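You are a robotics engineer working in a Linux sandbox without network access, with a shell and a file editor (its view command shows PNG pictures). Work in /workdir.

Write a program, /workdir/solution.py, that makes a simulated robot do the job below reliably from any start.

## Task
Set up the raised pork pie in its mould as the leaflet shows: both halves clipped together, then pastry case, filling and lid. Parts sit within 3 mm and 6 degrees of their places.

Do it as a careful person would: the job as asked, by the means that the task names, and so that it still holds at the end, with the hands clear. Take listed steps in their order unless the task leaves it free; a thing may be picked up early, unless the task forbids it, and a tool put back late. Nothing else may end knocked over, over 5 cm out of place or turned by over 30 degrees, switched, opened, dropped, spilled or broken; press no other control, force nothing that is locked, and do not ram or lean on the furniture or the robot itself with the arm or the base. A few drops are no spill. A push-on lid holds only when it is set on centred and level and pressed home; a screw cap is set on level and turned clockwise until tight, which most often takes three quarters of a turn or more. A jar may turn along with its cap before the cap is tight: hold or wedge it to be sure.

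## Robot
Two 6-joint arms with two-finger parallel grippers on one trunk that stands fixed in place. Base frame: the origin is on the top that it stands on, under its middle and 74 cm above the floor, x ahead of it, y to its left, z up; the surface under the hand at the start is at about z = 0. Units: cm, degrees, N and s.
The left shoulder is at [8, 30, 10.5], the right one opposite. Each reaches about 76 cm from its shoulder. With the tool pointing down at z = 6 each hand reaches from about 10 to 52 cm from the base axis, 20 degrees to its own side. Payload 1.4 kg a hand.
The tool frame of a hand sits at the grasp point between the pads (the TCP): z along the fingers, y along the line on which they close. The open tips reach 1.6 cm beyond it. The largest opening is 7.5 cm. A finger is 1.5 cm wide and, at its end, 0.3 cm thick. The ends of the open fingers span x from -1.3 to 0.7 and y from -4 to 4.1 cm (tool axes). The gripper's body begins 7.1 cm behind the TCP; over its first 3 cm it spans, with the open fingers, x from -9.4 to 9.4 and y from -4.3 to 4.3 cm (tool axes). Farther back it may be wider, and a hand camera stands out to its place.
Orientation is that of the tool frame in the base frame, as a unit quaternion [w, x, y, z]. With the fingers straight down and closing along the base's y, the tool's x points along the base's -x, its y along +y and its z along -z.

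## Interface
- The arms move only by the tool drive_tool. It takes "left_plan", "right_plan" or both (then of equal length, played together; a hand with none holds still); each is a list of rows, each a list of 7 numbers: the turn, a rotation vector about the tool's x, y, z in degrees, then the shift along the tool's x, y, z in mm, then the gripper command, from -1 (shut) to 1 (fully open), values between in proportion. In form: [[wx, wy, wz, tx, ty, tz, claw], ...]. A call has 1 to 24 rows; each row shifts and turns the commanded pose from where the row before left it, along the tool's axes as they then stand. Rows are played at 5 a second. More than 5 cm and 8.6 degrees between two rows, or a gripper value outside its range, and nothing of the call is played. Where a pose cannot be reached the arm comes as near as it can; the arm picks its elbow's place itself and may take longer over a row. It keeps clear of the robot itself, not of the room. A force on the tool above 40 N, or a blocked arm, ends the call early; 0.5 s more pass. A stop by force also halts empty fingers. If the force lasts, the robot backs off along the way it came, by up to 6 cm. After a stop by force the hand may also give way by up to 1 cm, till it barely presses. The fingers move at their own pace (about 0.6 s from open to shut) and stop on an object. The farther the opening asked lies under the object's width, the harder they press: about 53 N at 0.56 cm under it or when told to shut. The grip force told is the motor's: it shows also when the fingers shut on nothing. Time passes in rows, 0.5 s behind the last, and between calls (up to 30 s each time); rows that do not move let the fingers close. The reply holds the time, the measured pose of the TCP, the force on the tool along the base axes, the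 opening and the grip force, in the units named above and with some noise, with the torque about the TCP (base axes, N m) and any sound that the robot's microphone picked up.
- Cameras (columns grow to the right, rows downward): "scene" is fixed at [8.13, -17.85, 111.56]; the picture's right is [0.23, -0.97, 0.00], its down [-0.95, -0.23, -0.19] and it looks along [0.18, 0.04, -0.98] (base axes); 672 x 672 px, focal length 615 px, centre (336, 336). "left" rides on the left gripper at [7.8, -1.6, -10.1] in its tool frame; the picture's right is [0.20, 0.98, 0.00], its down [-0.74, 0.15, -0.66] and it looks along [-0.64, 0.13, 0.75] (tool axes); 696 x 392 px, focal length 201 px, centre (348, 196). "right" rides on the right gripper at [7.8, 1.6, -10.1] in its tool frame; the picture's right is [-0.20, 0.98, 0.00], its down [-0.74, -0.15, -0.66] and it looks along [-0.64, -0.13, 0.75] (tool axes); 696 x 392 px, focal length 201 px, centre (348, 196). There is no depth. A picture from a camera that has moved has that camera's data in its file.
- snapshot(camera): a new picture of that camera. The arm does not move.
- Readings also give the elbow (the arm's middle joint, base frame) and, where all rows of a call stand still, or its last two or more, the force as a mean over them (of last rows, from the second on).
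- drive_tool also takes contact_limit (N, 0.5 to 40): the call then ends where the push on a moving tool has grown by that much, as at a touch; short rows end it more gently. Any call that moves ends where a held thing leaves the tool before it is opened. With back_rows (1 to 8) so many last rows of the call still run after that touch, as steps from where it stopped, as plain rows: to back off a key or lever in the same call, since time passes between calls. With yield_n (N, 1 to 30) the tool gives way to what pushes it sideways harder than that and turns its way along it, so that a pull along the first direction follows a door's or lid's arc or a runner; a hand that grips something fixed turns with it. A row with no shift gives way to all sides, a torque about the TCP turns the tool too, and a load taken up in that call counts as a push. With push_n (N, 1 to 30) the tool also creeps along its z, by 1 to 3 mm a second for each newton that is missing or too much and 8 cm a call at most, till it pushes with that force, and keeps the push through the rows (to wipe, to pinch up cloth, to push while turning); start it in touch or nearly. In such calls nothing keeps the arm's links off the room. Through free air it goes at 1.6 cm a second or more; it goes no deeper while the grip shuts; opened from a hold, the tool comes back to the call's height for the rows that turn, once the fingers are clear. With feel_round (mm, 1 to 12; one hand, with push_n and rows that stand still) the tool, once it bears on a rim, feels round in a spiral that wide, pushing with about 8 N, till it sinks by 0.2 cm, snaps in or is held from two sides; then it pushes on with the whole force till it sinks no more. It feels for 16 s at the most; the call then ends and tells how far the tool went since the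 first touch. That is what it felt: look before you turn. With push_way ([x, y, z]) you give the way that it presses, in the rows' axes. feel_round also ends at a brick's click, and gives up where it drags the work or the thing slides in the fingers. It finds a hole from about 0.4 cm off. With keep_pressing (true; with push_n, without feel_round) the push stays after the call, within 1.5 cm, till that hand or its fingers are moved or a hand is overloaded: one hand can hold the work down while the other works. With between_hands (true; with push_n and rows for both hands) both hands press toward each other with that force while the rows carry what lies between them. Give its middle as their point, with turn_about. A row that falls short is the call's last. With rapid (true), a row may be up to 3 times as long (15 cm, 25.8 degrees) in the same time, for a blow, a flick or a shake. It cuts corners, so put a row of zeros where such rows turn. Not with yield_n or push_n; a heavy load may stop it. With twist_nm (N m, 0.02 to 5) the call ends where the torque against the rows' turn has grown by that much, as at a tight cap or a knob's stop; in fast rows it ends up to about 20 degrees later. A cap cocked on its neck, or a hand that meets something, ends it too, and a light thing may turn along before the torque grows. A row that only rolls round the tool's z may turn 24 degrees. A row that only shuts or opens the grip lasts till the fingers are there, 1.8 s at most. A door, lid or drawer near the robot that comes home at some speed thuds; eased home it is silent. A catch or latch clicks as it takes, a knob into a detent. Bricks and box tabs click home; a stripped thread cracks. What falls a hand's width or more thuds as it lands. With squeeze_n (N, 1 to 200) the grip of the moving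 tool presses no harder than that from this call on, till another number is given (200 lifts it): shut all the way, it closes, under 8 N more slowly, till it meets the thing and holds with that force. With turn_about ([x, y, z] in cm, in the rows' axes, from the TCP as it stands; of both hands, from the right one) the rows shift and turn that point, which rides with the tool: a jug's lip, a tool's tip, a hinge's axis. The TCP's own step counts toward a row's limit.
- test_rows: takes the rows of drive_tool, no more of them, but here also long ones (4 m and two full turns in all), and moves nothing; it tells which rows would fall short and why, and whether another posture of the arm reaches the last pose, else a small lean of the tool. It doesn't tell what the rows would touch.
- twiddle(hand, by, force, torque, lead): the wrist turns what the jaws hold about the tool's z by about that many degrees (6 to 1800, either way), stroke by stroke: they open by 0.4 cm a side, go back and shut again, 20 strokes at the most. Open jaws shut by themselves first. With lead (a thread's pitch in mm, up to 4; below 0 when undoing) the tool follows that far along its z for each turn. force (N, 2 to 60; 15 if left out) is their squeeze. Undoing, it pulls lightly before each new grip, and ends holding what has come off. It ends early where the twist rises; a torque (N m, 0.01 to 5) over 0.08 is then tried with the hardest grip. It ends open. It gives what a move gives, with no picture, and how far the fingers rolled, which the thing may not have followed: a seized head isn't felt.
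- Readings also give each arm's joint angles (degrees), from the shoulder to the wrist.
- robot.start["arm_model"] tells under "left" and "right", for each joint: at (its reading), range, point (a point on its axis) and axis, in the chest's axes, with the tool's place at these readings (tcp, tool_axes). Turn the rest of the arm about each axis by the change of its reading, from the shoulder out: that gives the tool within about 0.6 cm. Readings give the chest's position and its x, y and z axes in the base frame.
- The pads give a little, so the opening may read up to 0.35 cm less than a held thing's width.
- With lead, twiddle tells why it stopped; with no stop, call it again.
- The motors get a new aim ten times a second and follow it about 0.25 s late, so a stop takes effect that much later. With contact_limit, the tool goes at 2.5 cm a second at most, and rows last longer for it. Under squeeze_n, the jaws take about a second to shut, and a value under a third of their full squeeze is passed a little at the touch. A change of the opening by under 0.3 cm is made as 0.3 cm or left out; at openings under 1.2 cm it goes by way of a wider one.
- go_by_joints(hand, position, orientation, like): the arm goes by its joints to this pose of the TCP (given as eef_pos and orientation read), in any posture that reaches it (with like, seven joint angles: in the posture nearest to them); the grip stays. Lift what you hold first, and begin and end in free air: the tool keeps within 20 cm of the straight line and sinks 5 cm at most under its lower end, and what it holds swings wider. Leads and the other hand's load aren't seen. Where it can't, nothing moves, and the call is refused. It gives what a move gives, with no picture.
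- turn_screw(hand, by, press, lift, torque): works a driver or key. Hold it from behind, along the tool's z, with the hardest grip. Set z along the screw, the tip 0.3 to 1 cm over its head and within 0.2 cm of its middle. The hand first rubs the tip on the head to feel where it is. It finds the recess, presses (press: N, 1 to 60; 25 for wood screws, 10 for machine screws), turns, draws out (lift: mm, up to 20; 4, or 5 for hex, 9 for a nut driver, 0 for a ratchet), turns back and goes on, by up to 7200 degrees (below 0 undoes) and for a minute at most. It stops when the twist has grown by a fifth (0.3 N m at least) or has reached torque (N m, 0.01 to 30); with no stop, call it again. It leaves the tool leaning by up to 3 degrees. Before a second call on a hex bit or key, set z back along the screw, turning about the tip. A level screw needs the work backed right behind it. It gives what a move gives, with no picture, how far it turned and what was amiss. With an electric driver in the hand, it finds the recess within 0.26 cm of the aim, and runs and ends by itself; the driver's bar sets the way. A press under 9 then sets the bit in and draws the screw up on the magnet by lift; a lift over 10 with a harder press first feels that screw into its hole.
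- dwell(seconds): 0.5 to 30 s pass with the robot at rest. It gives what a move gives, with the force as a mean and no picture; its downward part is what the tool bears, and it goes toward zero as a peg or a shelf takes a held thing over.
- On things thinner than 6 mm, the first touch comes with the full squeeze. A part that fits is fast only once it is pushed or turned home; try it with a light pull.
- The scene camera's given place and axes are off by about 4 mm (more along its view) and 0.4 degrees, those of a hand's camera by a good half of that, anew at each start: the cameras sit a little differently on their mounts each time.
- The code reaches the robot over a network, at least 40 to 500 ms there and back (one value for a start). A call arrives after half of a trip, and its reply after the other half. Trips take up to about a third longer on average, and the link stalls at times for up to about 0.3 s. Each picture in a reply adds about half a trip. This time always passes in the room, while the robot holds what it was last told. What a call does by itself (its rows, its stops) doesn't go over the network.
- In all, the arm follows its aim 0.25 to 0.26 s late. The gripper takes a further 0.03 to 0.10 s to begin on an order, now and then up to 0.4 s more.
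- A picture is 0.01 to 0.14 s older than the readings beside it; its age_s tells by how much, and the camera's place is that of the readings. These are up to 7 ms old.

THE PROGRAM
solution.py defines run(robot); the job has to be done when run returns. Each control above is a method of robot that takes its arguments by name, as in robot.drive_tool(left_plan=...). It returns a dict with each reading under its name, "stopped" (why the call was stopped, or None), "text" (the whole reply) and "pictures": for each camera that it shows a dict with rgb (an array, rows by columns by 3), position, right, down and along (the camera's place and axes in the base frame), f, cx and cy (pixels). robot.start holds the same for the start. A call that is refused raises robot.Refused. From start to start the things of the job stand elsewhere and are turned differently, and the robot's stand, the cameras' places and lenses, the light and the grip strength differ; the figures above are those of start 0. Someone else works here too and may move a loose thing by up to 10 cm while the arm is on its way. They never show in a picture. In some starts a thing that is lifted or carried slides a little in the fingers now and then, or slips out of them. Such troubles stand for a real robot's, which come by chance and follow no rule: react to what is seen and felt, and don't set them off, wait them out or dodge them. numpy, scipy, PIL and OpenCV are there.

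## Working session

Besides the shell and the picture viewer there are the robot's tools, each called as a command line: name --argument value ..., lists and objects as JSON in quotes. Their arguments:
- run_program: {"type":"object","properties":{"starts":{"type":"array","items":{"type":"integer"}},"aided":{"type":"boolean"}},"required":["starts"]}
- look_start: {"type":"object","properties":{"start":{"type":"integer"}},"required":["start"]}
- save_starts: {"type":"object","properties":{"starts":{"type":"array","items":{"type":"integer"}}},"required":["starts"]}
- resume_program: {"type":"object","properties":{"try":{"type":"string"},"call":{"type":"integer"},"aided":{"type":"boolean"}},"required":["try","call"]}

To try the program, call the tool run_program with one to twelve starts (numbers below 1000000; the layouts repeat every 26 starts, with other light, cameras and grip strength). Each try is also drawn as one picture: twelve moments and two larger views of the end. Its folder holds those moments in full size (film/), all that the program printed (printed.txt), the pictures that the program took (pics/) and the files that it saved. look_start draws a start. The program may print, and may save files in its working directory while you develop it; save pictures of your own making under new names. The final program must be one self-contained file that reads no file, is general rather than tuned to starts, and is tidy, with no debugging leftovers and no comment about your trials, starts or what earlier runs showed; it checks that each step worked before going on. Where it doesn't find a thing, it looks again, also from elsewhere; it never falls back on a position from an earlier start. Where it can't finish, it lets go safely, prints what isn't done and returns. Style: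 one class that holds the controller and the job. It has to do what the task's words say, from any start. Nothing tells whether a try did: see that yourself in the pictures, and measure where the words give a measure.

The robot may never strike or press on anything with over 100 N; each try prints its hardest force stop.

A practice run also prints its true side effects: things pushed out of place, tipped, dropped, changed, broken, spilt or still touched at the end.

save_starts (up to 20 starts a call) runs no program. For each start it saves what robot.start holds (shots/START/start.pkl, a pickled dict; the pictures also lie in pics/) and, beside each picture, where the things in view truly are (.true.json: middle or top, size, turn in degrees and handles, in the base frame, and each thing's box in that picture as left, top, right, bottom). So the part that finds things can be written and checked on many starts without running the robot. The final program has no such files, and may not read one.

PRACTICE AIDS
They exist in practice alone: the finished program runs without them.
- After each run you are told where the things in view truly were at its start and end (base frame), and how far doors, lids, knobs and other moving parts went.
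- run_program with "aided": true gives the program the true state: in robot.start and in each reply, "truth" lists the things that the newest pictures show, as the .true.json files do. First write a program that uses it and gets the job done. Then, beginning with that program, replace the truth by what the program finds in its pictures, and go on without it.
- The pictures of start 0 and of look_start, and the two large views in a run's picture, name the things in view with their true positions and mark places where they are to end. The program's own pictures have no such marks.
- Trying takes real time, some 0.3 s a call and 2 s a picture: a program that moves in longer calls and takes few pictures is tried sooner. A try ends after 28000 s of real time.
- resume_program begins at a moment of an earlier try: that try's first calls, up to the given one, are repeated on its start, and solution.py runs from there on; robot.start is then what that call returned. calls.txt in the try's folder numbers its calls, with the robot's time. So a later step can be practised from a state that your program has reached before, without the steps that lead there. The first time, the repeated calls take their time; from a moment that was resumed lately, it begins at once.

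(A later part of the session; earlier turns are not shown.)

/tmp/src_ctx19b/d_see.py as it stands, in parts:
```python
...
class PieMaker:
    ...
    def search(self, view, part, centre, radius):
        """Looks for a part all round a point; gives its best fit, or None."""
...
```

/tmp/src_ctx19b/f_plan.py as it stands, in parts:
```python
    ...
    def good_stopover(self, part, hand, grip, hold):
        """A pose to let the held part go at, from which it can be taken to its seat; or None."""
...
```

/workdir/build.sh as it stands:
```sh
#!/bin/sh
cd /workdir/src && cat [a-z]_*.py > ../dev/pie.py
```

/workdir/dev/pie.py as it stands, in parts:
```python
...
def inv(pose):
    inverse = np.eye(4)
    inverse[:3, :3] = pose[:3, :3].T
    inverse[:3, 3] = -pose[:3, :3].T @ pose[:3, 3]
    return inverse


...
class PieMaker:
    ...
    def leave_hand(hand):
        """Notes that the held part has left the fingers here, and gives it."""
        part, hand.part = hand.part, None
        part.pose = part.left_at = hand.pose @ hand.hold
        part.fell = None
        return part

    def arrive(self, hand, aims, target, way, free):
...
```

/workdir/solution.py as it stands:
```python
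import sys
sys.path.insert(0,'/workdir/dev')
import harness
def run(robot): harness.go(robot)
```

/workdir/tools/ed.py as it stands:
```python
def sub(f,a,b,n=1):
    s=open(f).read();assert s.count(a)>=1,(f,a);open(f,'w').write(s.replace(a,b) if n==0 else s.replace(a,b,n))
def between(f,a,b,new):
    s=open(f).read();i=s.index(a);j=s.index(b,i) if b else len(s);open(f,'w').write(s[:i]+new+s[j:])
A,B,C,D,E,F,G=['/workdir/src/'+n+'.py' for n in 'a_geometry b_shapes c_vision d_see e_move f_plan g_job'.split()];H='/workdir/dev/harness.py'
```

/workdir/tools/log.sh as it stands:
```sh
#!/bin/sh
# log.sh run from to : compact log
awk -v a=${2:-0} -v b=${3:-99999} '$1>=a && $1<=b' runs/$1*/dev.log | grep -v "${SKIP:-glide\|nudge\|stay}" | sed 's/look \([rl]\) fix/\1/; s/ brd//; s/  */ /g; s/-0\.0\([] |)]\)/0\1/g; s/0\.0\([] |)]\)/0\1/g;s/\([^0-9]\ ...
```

```bash
cd /workdir && grep -v "look\|glide\|nudge\|grip" runs/098_start294/dev.log | awk '$1>100 && $1<400' | sed 's/  */ /g' | cut -c1-170
```

```text
114 fingers 2.4 -> 2.45 0.1 N
116 inspect clip 0.50 [6.41 -0.12 1.80|-0.0 -0.0 -0.6] e(0.0 0.0 0.0 -0 0/0)
116 unmoved half s0.64 [0.11 -0.16 0.30|-0.0 0.1 -179.3]
116 unmoved half s0.51 [-0.09 -0.04 0.30|0.0 -0.0 0.2]
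116 SEATED clip False s0.40 0.24 0.4 [6.38 -0.07 0.30|-0.0 0.0 -0.4] TRUE hal(0 -0.05 0.0 0/0) hal(0.1 -0.15 0.0 0/0) cli(0.25 -0.1 0.0 0/0)
120 stock base off [-1. -1. -0.] -0 (0, 0) clip off [-1. -1. 0.] -2 (0, 0) case off [-1. -1. -0.] -1 (0, 0) filling off [-1. -1. -0.] -3 (28, 23)
120 take clip right 1.6 [-0.78 0.00 5.30|0.0 0.0 0.0] TRUE-UP [-26. 8. 108. 64. 0. 64.]
124 inspect clip 0.26 [6.43 -0.11 1.80|-0.0 -0.0 -0.5] e(0.0 -0.0 -0.0 -0 0/0)
124 SEATED clip False s0.35 0.27 0.4 [6.41 -0.07 0.30|0.0 0.0 -0.4] TRUE hal(0 -0.05 0.0 0/0) hal(0.1 -0.15 0.0 0/0) cli(0.25 -0.1 0.0 0/0)
124 take clip right 1.6 [-0.78 0.00 5.30|0.0 0.0 0.0] TRUE-UP [-26. 8. 108. 64. 0. 64.]
129 fingers 0 -> 1.12 55.9 N
142 fingers 2.4 -> 2.43 0.0 N
144 inspect clip 0.13 [6.17 -0.20 1.80|-0.0 0.0 0.3] e(-0.1 0.1 0.0 0 0/0)
144 unmoved half s0.62 [0.07 -0.17 0.30|0.0 0.1 -178.1]
144 unmoved half s0.46 [0.02 -0.06 0.30|-0.0 -0.0 0.1]
144 SEATED clip True s0.36 0.16 0.5 [6.14 -0.16 0.30|-0.0 -0.0 0.5] TRUE hal(0 -0.05 0.0 0/0) hal(0.1 -0.05 0.0 1/0) cli(0.05 -0.1 0.0 0/0)
148 stock
148 take clip right 9.3 [0.61 -0.00 5.38|15.7 -0.0 179.3] [ 31. -15. 129. 60. -8. -57.]
153 facing x [-0.1 -1. -0. ] z [ 0. -0. 1.] s0.49
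153 inspect clip 0.50 [-13.01 -9.36 1.50|-0.0 0.0 -7.8] e(0.1 0.0 -0.0 -8 0/0)
153 take clip right 9.2 [0.61 -0.00 5.38|15.7 -0.0 179.3] [ 30. -15. 129. 59. -8. -52.]
160 fingers 0 -> 1.14 56.0 N
163 SETBACK the mould clip has slipped out 
164 fingers 1.2 -> 1.21 0.1 N
169 stock clip off [ 0. -0. 0.] 68 (90, 90)
171 take clip right 5.3 [-1.14 -0.00 5.02|-80.3 -0.0 161.1] aside [ 5. -40. 155. 37. -25. -38.]
176 facing x [ 0. -0. -1.] z [-0.7 -0.8 0. ] s0.50
176 inspect clip 0.50 [-13.59 -6.44 2.30|32.2 85.8 -32.2] e(0.2 0.4 -0.0 -74 90/90)
176 take clip right 28.8 [-1.18 -0.49 2.80|-64.3 -76.6 76.6] aside [ 21. -12. 135. 52. 9. 62.]
181 facing x [ 0. -0. -1.] z [-0.7 -0.8 -0. ] s0.55
181 inspect clip 0.55 [-13.26 -6.49 2.30|32.2 85.7 -32.2] e(0.2 0.1 0.0 -60 90/90)
183 take clip right 28.8 [-1.18 -0.49 2.80|-64.3 -76.6 76.6] aside [ 20. -12. 135. 52. 9. 61.]
189 fingers 0 -> 5.51 56.1 N
198 fingers 6.8 -> 6.82 0.1 N
203 stock clip off [0. 0. 0.] -80 (90, 90)
203 take clip right 3.3 [-1.17 -0.00 5.02|-87.3 -0.0 157.4] aside [ 34. -11. 138. 23. 12. 21.]
207 facing x [-0. -0. -1.] z [-1. -0.2 0. ] s0.45
207 inspect clip 0.46 [-18.05 2.56 2.30|62.1 73.6 -62.1] e(0.1 0.2 0.0 79 90/90)
207 take clip right 3.3 [-1.17 -0.00 5.02|-87.3 -0.0 157.4] aside [ 33. -11. 138. 23. 12. 20.]
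213 fingers 0 -> 1.12 55.7 N
223 fingers 2.4 -> 2.41 0.0 N
229 stock base off [-1. -1. -0.] -0 (0, 0) clip off [-1. -1. 0.] 1 (0, 0) case off [-1. -1. -0.] -1 (0, 0) filling off [-1. -1. -0.] -3 (28, 22)
229 take clip right 13.2 [-0.61 0.00 5.38|0.0 -10.0 0.0] [30. 27. 83. 67. 9. 71.]
233 facing x [ 0.7 -0.7 0. ] z [-0. -0. 1.] s0.48
233 inspect clip 0.47 [-23.65 5.87 1.50|-0.0 0.0 42.8] e(-0.0 -0.2 0.0 -6 0/0)
233 take clip right 13.0 [-0.61 0.00 5.38|0.0 -10.0 0.0] [30. 26. 84. 68. 10. 77.]
245 fingers 0 -> 1.16 56.1 N
249 SETBACK the mould clip has slipped out 
250 fingers 1.2 -> 1.21 0.1 N
254 !! SYNC [-0.13 0.09 -0.4 0.34 -0.16 -0.03] None
255 stock base off [-1. -1. -0.] -0 (0, 0) clip off [-1. -1. -0.] -59 (88, 90) case off [-1. -1. -0.] -1 (0, 0) filling off [-1. -1. -0.] -3 (28, 22)
255 take clip right 30.5 [-0.42 1.38 2.80|-89.8 -7.9 7.9] aside [ 29. 3. 126. 45. 12. -109.]
260 facing x [ 0.7 -0.7 0. ] z [-0.7 -0.7 -0. ] s0.54
260 inspect clip 0.54 [-13.51 4.48 2.10|84.7 35.9 35.9] e(-0.1 0.4 -0.2 -59 90/90)
260 take clip right 20.7 [-0.00 1.38 4.92|-61.9 61.9 73.7] aside [ 15. 8. 116. 47. -5. -31.]
264 facing x [-0. 0. 1.] z [ 0.7 0.7 -0. ] s0.43
264 inspect clip 0.43 [-9.25 0.83 2.30|-34.9 -85.0 -34.9] e(0.2 0.1 0.0 -63 90/90)
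264 take clip right 20.7 [1.18 0.00 0.61|-137.9 -0.0 -115.7] aside [ 14. 8. 116. 48. -5. -31.]
266 SETBACK the mould clip is not where it was 
271 stock clip off [ 0. -0. -0.] -64 (90, 90)
271 take clip right 3.6 [-0.00 1.37 5.12|-45.2 45.2 81.5] aside [ 7. -25. 147. 33. -20. -36.]
275 facing x [0.3 0.4 0.9] z [-0.6 -0.6 0.5] s0.44
275 inspect clip 0.36 [-12.57 -3.51 1.50|67.9 -32.1 125.4] e(-0.3 -0.4 0.7 34 59/90)
275 take clip right 3.5 [1.17 0.00 5.02|-0.0 58.0 0.0] aside [ 25. -2. 124. 56. 4. -23.]
280 SETBACK the mould clip is not where it was 
285 stock clip off [-0. -1. 1.] 32 (59, 90)
285 take clip right 4.5 [1.17 0.00 5.02|-0.0 58.0 0.0] aside [ 26. -3. 124. 56. 5. -20.]
289 facing x [-0. 0. 1.] z [-0.7 -0.7 0. ] s0.41
289 inspect clip 0.38 [-13.21 -3.14 2.30|102.8 -39.5 102.8] e(-0.1 -0.2 -0.0 86 90/90)
289 take clip right 4.6 [1.17 0.00 5.02|-0.0 58.0 0.0] aside [ 8. -26. 148. 33. -20. -35.]
296 fingers 0 -> 1.12 56.3 N
299 SETBACK the mould clip has slipped out 
300 fingers 1.2 -> 1.21 0.0 N
305 stock base off [-1. -1. -0.] -0 (0, 0) clip off [-0. -2. -0.] -62 (90, 90) case off [-1. -1. -0.] -1 (0, 0) filling off [-1. -1. -0.] -3 (28, 22)
305 take clip right 3.6 [-0.00 1.37 5.12|-45.2 45.2 81.5] aside [ 8. -24. 146. 34. -22. -40.]
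310 facing x [-0. 0. 1.] z [-0.6 -0.8 0. ] s0.49
310 inspect clip 0.42 [-14.08 -3.00 2.30|104.6 -37.3 104.6] e(0.1 0.1 -0.0 -55 90/90)
310 take clip right 4.9 [1.14 0.00 5.02|-0.0 53.0 0.0] aside [ 6. -28. 150. 30. -25. -38.]
317 fingers 0 -> 1.16 55.9 N
327 fingers 2.4 -> 2.45 0.1 N
334 stock
334 take clip right 9.5 [0.78 -0.00 5.30|0.0 0.0 180.0] [ 22. 12. 104. 64. -0. 62.]
338 facing x [-0.8 0.7 -0. ] z [-0. 0. 1.] s0.50
338 inspect clip 0.48 [-17.69 -0.11 1.50|0.0 0.0 -131.3] e(0.1 -0.0 -0.0 -0 0/0)
338 take clip right 9.4 [0.78 -0.00 5.30|0.0 0.0 180.0] [ 22. 12. 104. 64. 0. 63.]
346 fingers 0 -> 1.14 56.4 N
366 fingers 2.4 -> 2.45 0.2 N
368 inspect clip 0.61 [-5.93 -0.12 1.80|-0.0 0.1 180.0] e(-0.1 -0.2 -0.0 -0 0/0)
368 unmoved half s0.45 [-0.01 -0.09 0.30|-0.0 0.1 -178.4]
368 unmoved half s0.43 [-0.04 0.01 0.30|0.0 0.0 0.2]
368 unmoved clip s0.63 [6.14 -0.16 0.30|-0.0 -0.0 0.5]
368 SEATED clip False s0.51 0.26 0.0 [-5.90 -0.07 0.30|-0.0 0.0 180.0] TRUE hal(0 -0.05 0.0 0/0) hal(0 -0.05 0.0 0/0) cli(0.05 0 0.0 0/0) cli(0.05 -0.1 0.0 0/0)
372 stock
372 take clip right 1.5 [-0.78 0.00 5.30|0.0 0.0 0.0] TRUE-UP [ 13. 3. 114. 63. -0. -77.]
377 inspect clip 0.64 [-6.09 -0.04 1.80|-0.0 0.1 179.9] e(-0.1 -0.0 0.0 -0 0/0)
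377 SEATED clip True s0.54 0.10 0.1 [-6.07 -0.05 0.30|-0.0 0.0 179.9] TRUE hal(0 -0.05 0.0 0/0) hal(0 -0.05 0.0 0/0) cli(0.05 0 0.0 0/0) cli(0.05 -0.1 0.0 0/0)
382 stock
382 take case right 9.9 [0.52 -0.00 5.78|15.7 -0.0 179.3] [ 5. 25. 84. 61. 4. 22.]
386 inspect case 0.50 [-6.49 11.28 1.50|-0.0 -0.0 -106.7] e(-0.0 -0.2 -0.0 0 0/0)
386 take case right 9.8 [0.52 -0.00 5.78|15.7 -0.0 179.3] [ 4. 25. 84. 61. 4. 21.]
393 fingers 0 -> 5.19 4.9 N
```

```bash
cd /workdir && cat > dev/t_stat.py <<'E'
import re,glob,sys,numpy as np,collections
ends=collections.defaultdict(list);pairs=[]
for f in sorted(sum((glob.glob(f'/workdir/runs/{r}_*/dev.log') for r in sys.argv[1:]),[])):
    L=[l for l in open(f) if 'SEATED' in l and 'TRUE' in l]
    for l in L:
        q=re.search(r'SEATED clip (\w+) s\S+ (\S+) \S+ \[(\S+) (\S+)',l);c=re.findall(r'cli\((\S+) (\S+)',l)
        if q and c and float(q[2])<.7:
            x=float(q[3]);t=c[-1] if x>0 else c[0];pairs.append((abs(x)-6.15,np.sign(x)*float(t[0]),x>0,float(q[4]),float(t[1])))
    if L and 'lid True' in L[-1]:
        for n,x,y,z,a in re.findall(r'(\w\w\w)\((\S+) (\S+) (\S+) (-?\d+)/',L[-1].split('TRUE')[1]):ends[n].append((round(float(np.hypot(float(x),float(y))),2),abs(int(a)),f.split('/')[3]))
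for n,v in ends.items():print(n,len(v),'mean %.2f'%np.mean([e[0] for e in v]),sorted(v)[-5:],max(e[1] for e in v))
P=np.array(pairs)
for s in(1,0):
    q=P[P[:,2]==s];print('side',s,len(q),'est-true x %.2f +- %.2f'%((q[:,0]-q[:,1]).mean(),(q[:,0]-q[:,1]).std()),'y %.2f +- %.2f'%((q[:,3]-q[:,4]).mean(),(q[:,3]-q[:,4]).std()),'true',collections.Counter(q[:,1].round(2).tolist()).most_common())
E
python3 dev/t_stat.py 047 048 052 056 097 098
```

```text
hal 102 mean 0.09 [(0.18, 0, '056_start221'), (0.18, 0, '097_start2018'), (0.18, 1, '098_start2013'), (0.18, 1, '098_start302'), (0.18, 1, '098_start328')] 1
cli 102 mean 0.12 [(0.21, 1, '056_start213'), (0.21, 1, '097_start2019'), (0.21, 1, '098_start328'), (0.25, 1, '048_start154'), (0.27, 0, '098_start2013')] 2
cas 51 mean 0.07 [(0.14, 0, '098_start262'), (0.14, 0, '098_start294'), (0.14, 1, '052_start197'), (0.14, 1, '056_start232'), (0.22, 1, '047_start116')] 3
fil 49 mean 0.10 [(0.2, 0, '052_start189'), (0.2, 1, '047_start117'), (0.2, 2, '097_start2023'), (0.22, 0, '056_start208'), (0.22, 2, '047_start116')] 5
lid 51 mean 0.11 [(0.2, 1, '048_start150'), (0.22, 0, '056_start219'), (0.22, 0, '097_start2021'), (0.22, 1, '048_start144'), (0.22, 1, '098_start328')] 2
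side 1 87 est-true x 0.00 +- 0.10 y 0.02 +- 0.10 true [(0.05, 27), (-0.05, 26), (-0.15, 13), (0.25, 9), (0.15, 9), (0.35, 3)]
side 0 74 est-true x -0.02 +- 0.11 y 0.02 +- 0.09 true [(-0.05, 30), (-0.15, 20), (0.05, 13), (0.15, 9), (-0.14, 1), (0.25, 1)]
```

```bash
cd /workdir && PYTHONPATH=tools python3 - <<'E'
from ed import *
sub(G,'''        part = hand.part
        release = self.good_stopover(part, hand, hand.grip, hand.hold)
        if release is None:
            release = part.pose
''','''        part = hand.part
        stopovers = (self.good_stopover(part, hand, hand.grip, hold)
                     for hold in (hand.hold, inv(hand.grip.pose)))
        release = next((pose for pose in stopovers if pose is not None), part.pose)
''')
E
./build.sh; SKIP="nudge\|stay" tools/log.sh 098_start276 268 300 | cut -c1-170; SKIP="nudge\|stay" tools/log.sh 098_start302 294 345 | cut -c1-170
```

```text
268 r .14 .86
268 inspect filling .39 [28.31 13.11 1.41|39.3 10.2 159.3] e(.1 .1 .1 10 28/23)
268 take filling right 25.1 [-.19 .47 2.68|-63.2 -38.0 -152.5] aside [-43. 49. 56. 51. 5. 53.]
269 glide r 1 [ 46. -66. 8.] miss [-.16 .18 -.82]
270 r .46 .83 filling .47/1.0[28.36 13.03 159.5] e(0 .1 .1 9 28/23)
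271 glide r 1 [ 46. -66. 8.] miss [-.08 .17 -.94]
272 r .08 .78 filling .42/1.0[28.39 13.00 158.7] e(0 .1 .1 8 28/23)
273 glide r 1 [ 46. -66. 8.] miss [-.28 .08 -.48]
274 r .04 .77 filling .46/1.0[28.40 13.01 158.1] e(0 .1 .1 7 27/23)
275 glide r 1 [ 46. -66. 8.] miss [-.14 .06 -.44]
276 r .07 .76 filling .44/1.0[28.35 13.08 155.9] e(0 .1 .1 5 27/23)
277 glide r 1 [ 47. -66. 4.] miss [-.09 .17 .16]
278 r .19 .74 filling .52/1.0[28.28 13.04 155.2] e(0 .2 .1 4 27/23)
282 r .20 .79 filling .59/1.0[28.30 13.06 153.3] e(0 .2 .1 2 26/23)
283 fingers 0 -> 4.36 7.8 N
284 glide r 1 [ 47. -65. 7.] miss [-.01 .08 -1.17]
285 r .23 .83 held .23 at [28.35 12.79 2.05|35.3 -22.4 164.8] e(-.1 .1 .3 3 28/31) Fz-1.5 SLID[-.21 .07 -.56|1.9 0 5.1]
289 glide r 5 [ 43. -15. 6.] miss [-.11 .4 .18]
290 grip 4.36 7.8 sag [-.09 -.08 .62 -.05 -.24 -.06]
291 r .21 .58 held .31 at [-21.41 9.10 2.02|-.3 -.9 -150.3] e(-.1 .6 .2 3 1/5) Fz-1.1 SLID[.35 .00 .36|0 0 0]
292 glide r 1 [ 43. -15. 5.] miss [-.07 .21 -.17]
293 r .06 .48 held .39 at [-21.23 8.85 .48|.2 -1.5 -149.7] e(-.1 .6 .2 2 1/5) Fz-.4
295 fingers 5.74 -> 5.76 0 N
296 glide r 1 [ 43. -15. 8.] miss [.12 .21 .07]
299 glide r 3 [-11. -51. 16.] miss [-.03 -.11 .1 ]
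294 glide r 2 [ 45. -64. 13.] miss [-.02 -.09 -.07]
296 r .13 .72
296 inspect filling .42 [28.46 12.80 1.26|35.0 10.5 153.6] e(-.1 .1 0 2 26/23)
296 take filling right 25.1 [-.19 .47 2.68|-63.2 -38.0 -152.5] aside [-42. 49. 57. 51. 11. 58.]
298 glide r 3 [ 45. -66. 10.] miss [ .07 .17 -.66]
300 r .24 .80
300 inspect filling .34 [28.33 12.89 1.55|31.1 6.4 154.0] e(-.1 .4 .3 2 23/23)
300 take filling right 17.1 [-1.47 .36 2.89|-20.8 19.8 3.7] aside [ -40. 55. 44. 69. -5. -108.]
303 glide r 3 [ 45. -67. 10.] miss [.09 .09 .32]
305 r .22 .66
305 inspect filling .29 [28.67 12.93 1.27|31.4 5.5 149.6] e(-.1 0 .1 -2 23/23)
306 glide r 1 [ 45. -67. 8.] miss [ .15 .13 -.21]
307 r .12 .56 filling .63/1.0[28.68 12.96 151.7] e(-.1 0 .1 -1 24/23)
308 glide r 1 [ 46. -68. 3.] miss [-.01 -.05 -.01]
309 r .14 .48 filling .53/.9[28.73 12.95 152.3] e(-.1 0 .1 -1 24/23)
311 r .07 .47 filling .53/.9[28.71 12.95 152.9] e(0 0 .1 -0 24/23)
312 fingers 0 -> 5.14 3.4 N
313 glide r 1 [ 46. -67. 6.] miss [-.06 .14 -.13]
314 r .05 .61 held .16 at [28.43 12.54 2.19|27.4 -20.3 156.0] e(0 -.1 -.5 7 24/24) Fz-.4
315 SETBACK the pork filling has slipped out 
316 fingers 5.58 -> 5.53 .1 N
317 glide r 1 [ 44. -60. 11.] miss [ .04 .04 -.35]
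320 glide r 3 [ -5. -54. 17.] miss [-.01 .09 -.12]
321 !! SYNC [ .13 -.01 -.36 .21 -.04 -.13] None
322 stock filling off [ 1. -. -.] -25 (0, 0)
322 take filling right 21.4 [-.54 .12 4.17|-7.0 -10 -.6] [-36. 43. 60. 67. -8. -76.]
324 glide r 3 [ 43. -60. 12.] miss [-.14 -.13 -.29]
326 r .12 .82
326 inspect filling .56 [22.57 9.32 1.50|0 0 156.3] e(0 0 0 0 0/0)
326 take filling right 18.7 [.45 -.00 4.18|46.6 0 173.9] [-32. 46. 56. 73. 30. 80.]
328 glide r 3 [ 44. -59. 12.] miss [ .09 -.08 .38]
329 !! SYNC [ .02 .21 -.4 .38 .09 .16] None
330 r .10 .78
330 inspect filling .58 [22.68 9.20 1.50|0 0 155.1] e(-.1 -.1 0 -1 0/0)
330 take filling right 19.0 [.45 -.00 4.18|46.6 0 173.9] [-32. 46. 55. 74. 30. 81.]
331 glide r 1 [ 44. -59. 9.] miss [.01 .05 .26]
332 r .11 .74 filling .67/1.0[22.68 9.19 155.0] e(-.1 -.1 0 -1 0/0)
333 glide r 1 [ 44. -59. 6.] miss [-.09 . -.09]
334 r .14 .55 filling .61/1.0[22.67 9.18 155.5] e(-.1 -.1 0 -0 0/0)
336 r .05 .57 filling .62/1.0[22.67 9.18 155.3] e(-.1 -.1 0 -1 0/0)
337 fingers 0 -> 4.44 2.8 N
338 glide r 1 [ 44. -59. 9.] miss [-.08 . .04]
339 r .14 .73 held .58 at [22.75 9.30 3.08|-.2 -.2 155.2] e(-.1 0 0 -1 0/0) Fz-.8
341 glide r 2 [ 34. -36. 14.] miss [ .01 .06 -.24]
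342 grip 4.44 3.2 sag [-.03 .23 .42 -.21 -.06 .33]
343 r .13 .85 held .56 at [-.19 -.08 7.48|.5 .3 179.8] e(0 .1 0 -0 0/1) Fz-1.0 base .62/.3[-.12 -.04 0] base .62/.3[-.12 -.04 0] half .35/.3[-.01 -.13 -177.3] half .47/.4
344 glide r 1 [ 34. -36. 13.] miss [-.1 .04 -.04]
345 r .06 .84 held .57 at [-.20 -.15 6.85|-.3 1.0 -179.4] e(0 .1 .1 -0 1/1) Fz-.2 base .61/.4[-.12 -.05 0] base .61/.4[-.12 -.05 0] half .38/.3[-.01 -.12 -177.4] half .47
```

```bash
cd /workdir && ./build.sh; cp dev/pie.py solution.py; awk 'length>100' dev/pie.py | wc -l; wc -l solution.py; python3 -c "import ast;ast.parse(open('solution.py').read());print('ok')"; diff candidate_098.py solution.py
```

```text
0
2461 solution.py
ok
2085,2087c2085,2087
<         release = self.good_stopover(part, hand, hand.grip, hand.hold)
<         if release is None:
<             release = part.pose
---
>         stopovers = (self.good_stopover(part, hand, hand.grip, hold)
>                      for hold in (hand.hold, inv(hand.grip.pose)))
>         release = next((pose for pose in stopovers if pose is not None), part.pose)
```

run_program --starts '[2024,2025,2026,2027,2028,2029,2030,2031,2032,2033,2034,2035]'

```text
start 2024: the program ran to its end; ended at 796 s after 316 calls; force stops 0; side effects: none; picture: runs/099_start2024/film.png
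truly, at the start (base frame, cm): mould half middle [25.7, 4.2, 4.1], turned 167.0 degrees; mould half middle [45.9, -12.1, 4.1], turned 80.0 degrees; mould clip middle [24.5, -9.0, 4.3], turned -90.0 degrees; mould clip middle [24.5, -35.0, 4.3], turned -90.0 degrees; pastry case middle [46.6, -30.8, 4.3], turned 90.0 degrees; pork filling middle [28.0, -54.2, 2.3], turned -1.0 degrees; pastry lid middle [33.5, -42.0, 3.7], turned -90.0 degrees
truly, at the end (base frame, cm): mould half middle [35.6, -21.9, 4.4], turned -90.0 degrees; mould half middle [32.2, -22.0, 4.4], turned 90.0 degrees; mould clip middle [33.9, -15.9, 4.6], turned 90.0 degrees; mould clip middle [33.9, -28.0, 4.6], turned -90.0 degrees; pastry case middle [34.0, -22.0, 5.0], turned -90.0 degrees; pastry lid middle [34.1, -22.0, 8.6], turned -90.0 degrees
The mould half is 0.3 cm and 0 degrees off its place.
The pie is set up.

start 2025: the program ran to its end; ended at 988 s after 385 calls; force stops 0; side effects: none; picture: runs/099_start2025/film.png
truly, at the start (base frame, cm): mould half middle [32.9, 19.6, 3.8], turned 43.0 degrees; mould half middle [45.8, 9.5, 4.1], turned 61.0 degrees; mould clip middle [24.5, 6.0, 4.3], turned -90.0 degrees; mould clip middle [24.5, -20.0, 4.3], turned -90.0 degrees; pastry case middle [43.8, -20.8, 4.3], turned -102.0 degrees; pork filling middle [15.3, -20.5, 2.3], turned 101.0 degrees; pastry lid middle [33.5, -27.0, 3.7], turned -90.0 degrees; mould base middle [34.0, -7.0, 1.9], turned -90.0 degrees; red prep board middle [34.0, -7.0, 1.8], turned -90.0 degrees; pork pie leaflet middle [63.8, -12.0, 13.3], turned -92.0 degrees
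truly, at the end (base frame, cm): mould half middle [35.6, -7.0, 4.4], turned -90.0 degrees; mould half middle [32.3, -6.9, 4.4], turned 90.0 degrees; mould clip middle [33.9, -0.9, 4.6], turned 91.0 degrees; mould clip middle [33.9, -13.1, 4.6], turned -90.0 degrees; pastry case middle [34.0, -7.1, 5.0], turned -90.0 degrees; pork filling middle [34.1, -7.1, 4.8], turned 91.0 degrees; pastry lid middle [34.0, -6.9, 8.6], turned -91.0 degrees
The pie is set up.

start 2026: the program ran to its end; ended at 1219 s after 479 calls; force stops 0; side effects: none; picture: runs/099_start2026/film.png
truly, at the start (base frame, cm): mould half middle [25.0, -3.3, 2.5], turned -125.0 degrees; mould half middle [41.7, -13.0, 4.1], turned -90.0 degrees; mould clip middle [24.5, -19.0, 4.3], turned -90.0 degrees; mould clip middle [24.5, -45.0, 4.3], turned -90.0 degrees; pastry case middle [45.2, -38.4, 4.3], turned 75.0 degrees; pork filling middle [24.0, -56.4, 3.6], turned 26.0 degrees; pastry lid middle [33.5, -52.0, 3.7], turned -90.0 degrees; mould base middle [34.0, -32.0, 1.9], turned -90.0 degrees; red prep board middle [34.0, -32.0, 1.8], turned -90.0 degrees
truly, at the end (base frame, cm): mould half middle [35.7, -32.1, 4.4], turned -91.0 degrees; mould half middle [32.3, -31.9, 4.4], turned 89.0 degrees; mould clip middle [34.1, -25.9, 4.6], turned 90.0 degrees; mould clip middle [33.9, -38.2, 4.6], turned -92.0 degrees; pastry case middle [34.1, -32.0, 5.0], turned -88.0 degrees; pork filling middle [34.1, -32.0, 4.8], turned 92.0 degrees; pastry lid middle [34.1, -32.0, 8.6], turned -91.0 degrees
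The pie is set up.

start 2027: the program ran to its end; ended at 700 s after 316 calls; force stops 0; side effects: none; picture: runs/099_start2027/film.png
truly, at the start (base frame, cm): mould half middle [28.4, -7.4, 4.1], turned 82.0 degrees; mould half middle [36.7, -13.0, 4.1], turned -90.0 degrees; mould clip middle [19.5, -19.0, 4.3], turned -90.0 degrees; mould clip middle [19.5, -45.0, 4.3], turned -90.0 degrees; pastry case middle [40.5, -53.8, 4.3], turned 42.0 degrees; pork filling middle [10.8, -45.5, 2.3], turned 100.0 degrees; pastry lid middle [28.5, -52.0, 3.7], turned -90.0 degrees; mould base middle [29.0, -32.0, 1.9], turned -90.0 degrees; red prep board middle [29.0, -32.0, 1.8], turned -90.0 degrees
truly, at the end (base frame, cm): mould half middle [30.6, -32.1, 4.4], turned -90.0 degrees; mould half middle [27.3, -32.0, 4.4], turned 90.0 degrees; mould clip middle [29.0, -25.9, 4.6], turned 90.0 degrees; mould clip middle [28.9, -38.3, 4.6], turned -91.0 degrees; pastry case middle [29.0, -32.1, 5.0], turned -91.0 degrees; pastry lid middle [29.1, -32.1, 8.6], turned -90.0 degrees
The pie is set up.

start 2028: the program ran to its end; ended at 654 s after 295 calls; force stops 0; side effects: none; picture: runs/099_start2028/film.png
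truly, at the start (base frame, cm): mould half middle [28.0, -5.2, 4.1], turned -19.0 degrees; mould half middle [44.2, -12.6, 4.1], turned 18.0 degrees; mould clip middle [24.5, -14.0, 4.3], turned -90.0 degrees; mould clip middle [24.5, -40.0, 4.3], turned -90.0 degrees; pastry case middle [45.8, -46.5, 4.3], turned 142.0 degrees; pork filling middle [16.8, -48.5, 2.3], turned 92.0 degrees; pastry lid middle [33.5, -47.0, 3.7], turned -90.0 degrees; mould base middle [34.0, -27.0, 1.9], turned -90.0 degrees; red prep board middle [34.0, -27.0, 1.8], turned -90.0 degrees
truly, at the end (base frame, cm): mould half middle [32.2, -27.0, 4.4], turned 90.0 degrees; mould half middle [35.6, -27.0, 4.4], turned -89.0 degrees; mould clip middle [33.8, -20.8, 4.6], turned 91.0 degrees; mould clip middle [33.9, -33.2, 4.6], turned -90.0 degrees; pastry case middle [33.9, -27.0, 5.0], turned -90.0 degrees; pastry lid middle [34.1, -27.0, 8.6], turned -91.0 degrees
The pie is set up.

start 2029: the program ran to its end; ended at 850 s after 336 calls; force stops 0; side effects: none; picture: runs/099_start2029/film.png
truly, at the start (base frame, cm): mould half middle [26.0, 23.8, 3.9], turned 76.0 degrees; mould half middle [40.5, 0.3, 4.1], turned 128.0 degrees; mould clip middle [19.5, 11.0, 4.3], turned -90.0 degrees; mould clip middle [19.5, -15.0, 4.3], turned -90.0 degrees; pastry case middle [41.2, -16.7, 4.3], turned 64.0 degrees; pork filling middle [37.9, -26.0, 3.6], turned 6.0 degrees; pastry lid middle [28.5, -22.0, 3.7], turned -90.0 degrees; mould base middle [29.0, -2.0, 1.9], turned -90.0 degrees; red prep board middle [29.0, -2.0, 1.8], turned -90.0 degrees; pork pie leaflet middle [57.8, -1.2, 13.3], turned -88.0 degrees
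truly, at the end (base frame, cm): mould half middle [30.8, -2.0, 4.4], turned -91.0 degrees; mould half middle [27.3, -2.1, 4.4], turned 89.0 degrees; mould clip middle [29.1, 4.0, 4.6], turned 89.0 degrees; mould clip middle [29.0, -8.3, 4.6], turned -91.0 degrees; pastry case middle [29.1, -2.0, 5.0], turned 89.0 degrees; pastry lid middle [29.0, -1.9, 8.6], turned -90.0 degrees
The mould half is 0.3 cm and 0 degrees off its place.
The mould half is 0.3 cm and 0 degrees off its place.
The pie is set up.

start 2030: the program ran to its end; ended at 924 s after 324 calls; force stops 0; side effects: none; picture: runs/099_start2030/film.png
truly, at the start (base frame, cm): mould half middle [25.6, -2.9, 4.1], turned 14.0 degrees; mould half middle [39.4, -14.7, 4.1], turned -178.0 degrees; mould clip middle [19.5, -14.0, 4.3], turned -90.0 degrees; mould clip middle [19.5, -40.0, 4.3], turned -90.0 degrees; pastry case middle [40.7, -39.8, 4.3], turned 7.0 degrees; pork filling middle [11.6, -42.1, 2.3], turned 89.0 degrees; pastry lid middle [28.5, -47.0, 3.7], turned -90.0 degrees; mould base middle [29.0, -27.0, 1.9], turned -90.0 degrees; red prep board middle [29.0, -27.0, 1.8], turned -90.0 degrees
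truly, at the end (base frame, cm): mould half middle [27.3, -27.0, 4.4], turned 90.0 degrees; mould clip middle [29.0, -20.9, 4.6], turned 89.0 degrees; mould clip middle [28.9, -33.0, 4.6], turned -89.0 degrees; pastry case middle [29.0, -26.9, 5.0], turned 89.0 degrees; pastry lid middle [29.0, -27.0, 8.6], turned -91.0 degrees
Setback: the pork filling has slipped out.
The pie is set up.

start 2031: the program ran to its end; ended at 772 s after 304 calls; force stops 0; side effects: none; picture: runs/099_start2031/film.png
truly, at the start (base frame, cm): mould half middle [25.1, 0.3, 4.1], turned -43.0 degrees; mould half middle [38.7, -3.2, 4.1], turned -92.0 degrees; mould clip middle [24.5, -9.0, 4.3], turned -90.0 degrees; mould clip middle [24.5, -35.0, 4.3], turned -90.0 degrees; pastry case middle [44.9, -34.2, 4.3], turned -161.0 degrees; pork filling middle [25.6, -52.3, 2.7], turned 173.0 degrees; pastry lid middle [33.5, -42.0, 3.7], turned -90.0 degrees; mould base middle [34.0, -22.0, 1.9], turned -90.0 degrees; red prep board middle [34.0, -22.0, 1.8], turned -90.0 degrees; pork pie leaflet middle [62.4, -24.7, 13.3], turned -87.0 degrees
truly, at the end (base frame, cm): mould half middle [32.3, -22.0, 4.4], turned 90.0 degrees; mould half middle [35.7, -22.0, 4.4], turned -90.0 degrees; mould clip middle [34.0, -15.8, 4.6], turned 90.0 degrees; mould clip middle [34.0, -28.2, 4.6], turned -91.0 degrees; pastry case middle [34.0, -22.1, 5.0], turned -91.0 degrees; pastry lid middle [34.1, -22.1, 8.6], turned -90.0 degrees
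The pie is set up.

start 2032: the program ran to its end; ended at 697 s after 297 calls; force stops 0; side effects: none; picture: runs/099_start2032/film.png
truly, at the start (base frame, cm): mould half middle [23.5, -9.3, 4.1], turned 1.0 degrees; mould half middle [44.3, -23.1, 4.1], turned -96.0 degrees; mould clip middle [24.5, -19.0, 4.3], turned -90.0 degrees; mould clip middle [24.5, -45.0, 4.3], turned -90.0 degrees; pastry case middle [45.4, -40.5, 4.3], turned -109.0 degrees; pork filling middle [23.6, -33.6, 3.6], turned -139.0 degrees; pastry lid middle [33.5, -52.0, 3.7], turned -90.0 degrees; mould base middle [34.0, -32.0, 1.9], turned -90.0 degrees; red prep board middle [34.0, -32.0, 1.8], turned -90.0 degrees
truly, at the end (base frame, cm): mould half middle [35.6, -32.0, 4.4], turned -90.0 degrees; mould half middle [32.2, -32.0, 4.4], turned 90.0 degrees; mould clip middle [33.9, -25.9, 4.6], turned 90.0 degrees; mould clip middle [33.9, -38.1, 4.6], turned -90.0 degrees; pastry case middle [33.9, -32.0, 5.0], turned 90.0 degrees; pastry lid middle [34.0, -32.0, 8.6], turned -91.0 degrees; mould base middle [34.0, -32.0, 1.9], turned -90.0 degrees; red prep board middle [34.0, -32.0, 1.8], turned -90.0 degrees
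Setback: the pork filling has slipped out.
Setback: the pork filling has slipped out.
The pie is set up.

start 2033: the program ran to its end; ended at 785 s after 363 calls; force stops 0; side effects: none; picture: runs/099_start2033/film.png
truly, at the start (base frame, cm): mould half middle [13.4, -15.4, 3.7], turned -165.0 degrees; mould half middle [40.3, -20.6, 4.1], turned -117.0 degrees; mould clip middle [19.5, -24.0, 4.3], turned -90.0 degrees; mould clip middle [19.5, -50.0, 4.3], turned -90.0 degrees; pastry case middle [40.0, -33.9, 4.3], turned -36.0 degrees; pork filling middle [19.3, -62.5, 3.6], turned 51.0 degrees; pastry lid middle [28.5, -57.0, 3.7], turned -90.0 degrees; mould base middle [29.0, -37.0, 1.9], turned -90.0 degrees; red prep board middle [29.0, -37.0, 1.8], turned -90.0 degrees; pork pie leaflet middle [57.1, -37.4, 13.3], turned -88.0 degrees
truly, at the end (base frame, cm): mould half middle [27.2, -37.0, 4.4], turned 90.0 degrees; mould clip middle [28.9, -30.9, 4.6], turned 90.0 degrees; mould clip middle [29.0, -43.0, 4.6], turned -90.0 degrees; pastry case middle [29.0, -37.0, 5.0], turned -90.0 degrees; pastry lid middle [29.1, -37.1, 8.6], turned -90.0 degrees
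The mould clip is 0.3 cm and 0 degrees off its place.
Setback: the fingers missed the mould half.
The mould clip is 0.2 cm and 1 degrees off its place.
The pie is set up.

start 2034: the program ran to its end; ended at 790 s after 338 calls; force stops 0; side effects: none; picture: runs/099_start2034/film.png
truly, at the start (base frame, cm): mould half middle [39.3, 27.6, 4.1], turned 98.0 degrees; mould half middle [47.5, 21.9, 4.1], turned 99.0 degrees; mould clip middle [24.5, 16.0, 4.3], turned -90.0 degrees; mould clip middle [24.5, -10.0, 4.3], turned -90.0 degrees; pastry case middle [45.7, -3.2, 4.3], turned -102.0 degrees; pork filling middle [24.2, -18.5, 3.6], turned -90.0 degrees; pastry lid middle [33.5, -17.0, 3.7], turned -90.0 degrees; mould base middle [34.0, 3.0, 1.9], turned -90.0 degrees; red prep board middle [34.0, 3.0, 1.8], turned -90.0 degrees; pork pie leaflet middle [64.3, -5.4, 13.3], turned -87.0 degrees
truly, at the end (base frame, cm): mould half middle [32.3, 3.0, 4.4], turned 90.0 degrees; mould half middle [35.8, 2.9, 4.4], turned -90.0 degrees; mould clip middle [34.1, 9.1, 4.6], turned 90.0 degrees; mould clip middle [34.0, -3.1, 4.6], turned -90.0 degrees; pastry case middle [34.1, 3.0, 5.0], turned -91.0 degrees; pork filling middle [33.9, 3.0, 4.8], turned -91.0 degrees; pastry lid middle [34.1, 3.1, 8.6], turned -90.0 degrees
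The pie is set up.

start 2035: the program ran to its end; ended at 931 s after 393 calls; force stops 0; side effects: none; picture: runs/099_start2035/film.png
truly, at the start (base frame, cm): mould half middle [26.4, 23.6, 4.1], turned -142.0 degrees; mould half middle [40.1, 11.4, 4.1], turned -125.0 degrees; mould clip middle [19.5, 11.0, 4.3], turned -90.0 degrees; mould clip middle [19.5, -15.0, 4.3], turned -90.0 degrees; pastry case middle [41.1, -15.1, 4.3], turned -10.0 degrees; pork filling middle [20.8, -31.3, 3.2], turned -105.0 degrees; pastry lid middle [28.5, -22.0, 3.7], turned -90.0 degrees; pork pie leaflet middle [59.7, -6.5, 13.3], turned -88.0 degrees; mould base middle [29.0, -2.0, 1.9], turned -90.0 degrees; red prep board middle [29.0, -2.0, 1.8], turned -90.0 degrees
truly, at the end (base frame, cm): mould half middle [30.7, -2.0, 4.4], turned -89.0 degrees; mould half middle [27.3, -2.1, 4.4], turned 90.0 degrees; mould clip middle [28.9, 4.1, 4.6], turned 93.0 degrees; mould clip middle [29.0, -8.1, 4.6], turned -90.0 degrees; pastry case middle [28.9, -2.1, 5.0], turned 90.0 degrees; pork filling middle [29.0, -2.1, 4.8], turned -90.0 degrees; pastry lid middle [29.0, -2.0, 8.6], turned -88.0 degrees
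The mould clip is 0.3 cm and 1 degrees off its place.
Setback: the pastry case has slipped out.
Setback: the pastry case is not where it was.
Setback: the pork filling has slipped out.
The pie is set up.
```

```bash
cd /workdir && cp solution.py candidate_099.py; ls runs/099_start2030 runs/099_start2030/film; ls runs/099_start2030/pics | tail -8; for s in 2024 2025 2026 2027 2028 2029 2030 2031 2032 2033 2034 2035; do OMP_NUM_THREADS=1 python3 dev/t_base.py 099_start$s 2>&1 | tail -1; done; cat dev/t_base.py
```

```text
runs/099_start2030:
calls.txt
film
film.png
pics
printed.txt
solution.py

runs/099_start2030/film:
00_0s.png
01_24s.png
02_91s.png
03_134s.png
04_198s.png
05_268s.png
06_406s.png
07_529s.png
08_666s.png
09_750s.png
10_837s.png
11_924s.png
355_right.json
355_right.png
357_right.json
357_right.png
364_right.json
364_right.png
368_scene.json
368_scene.png
start2024 base on board: robot dx 0.10 dy -0.09 turn 0.4 support 0.55
start2025 base on board: robot dx -0.07 dy 0.03 turn 0.0 support 0.83
start2026 base on board: robot dx -0.04 dy -0.13 turn -0.8 support 0.75
start2027 base on board: robot dx -0.06 dy 0.04 turn 0.2 support 0.76
start2028 base on board: robot dx -0.05 dy 0.09 turn 0.1 support 0.78
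start2029 base on board: robot dx -0.01 dy -0.08 turn 0.1 support 0.72
start2030 base on board: robot dx -0.04 dy -0.04 turn 0.1 support 0.80
start2031 base on board: robot dx -0.02 dy 0.09 turn -0.2 support 0.77
start2032 base on board: robot dx -0.05 dy -0.00 turn 0.2 support 0.77
start2033 base on board: robot dx -0.03 dy -0.02 turn -0.1 support 0.78
start2034 base on board: robot dx -0.02 dy -0.02 turn 0.0 support 0.76
start2035 base on board: robot dx 0.02 dy -0.01 turn 0.0 support 0.73
"""base pose from the last scene picture of a run"""
import sys,glob,json,pickle
from PIL import Image
from pie import *
np.set_printoptions(precision=2,suppress=True)
class Fake:
    def __init__(s,st):s.start=st
st=pickle.load(open('/workdir/runs/071_start2013/calls.pkl','rb'))[0]
for run in sys.argv[1:]:
  for d in sorted(glob.glob(f'/workdir/runs/{run}*')):
    fs=sorted(glob.glob(d+'/pics/*scene.png'),key=lambda f:int(f.split('/')[-1].split('_')[0]))
    if not fs:continue
    f=fs[-1];j=json.load(open(f[:-3]+'json'));j['rgb']=np.array(Image.open(f).convert('RGB'))
    m=PieMaker(Fake(st));m.gains['scene']=white_balance(j['rgb']);m.robot.snapshot=lambda camera:{'pictures':{'scene':j}}
    m.robot_covers=lambda looking=None:[]
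    v=m.scene_view(anew=True);m.focus(v,[m.base])
    fits=[rated_fit(v,BASE,m.board@frame((x,y,BOARD_TOP),(0,0,t)),FLAT,.4) for x in(-.6,0,.6) for y in(-.6,0,.6) for t in(-5,0,5)]
    b=max(fits,key=lambda f:f.support);b=rated_fit(v,BASE,b.pose,FLAT,.2)
    q=inv(m.board)@b.pose
    print(d[-9:],'base on board: robot dx %.2f dy %.2f turn %.1f support %.2f'%(q[1,3],-q[0,3],heading(q),b.support))
```

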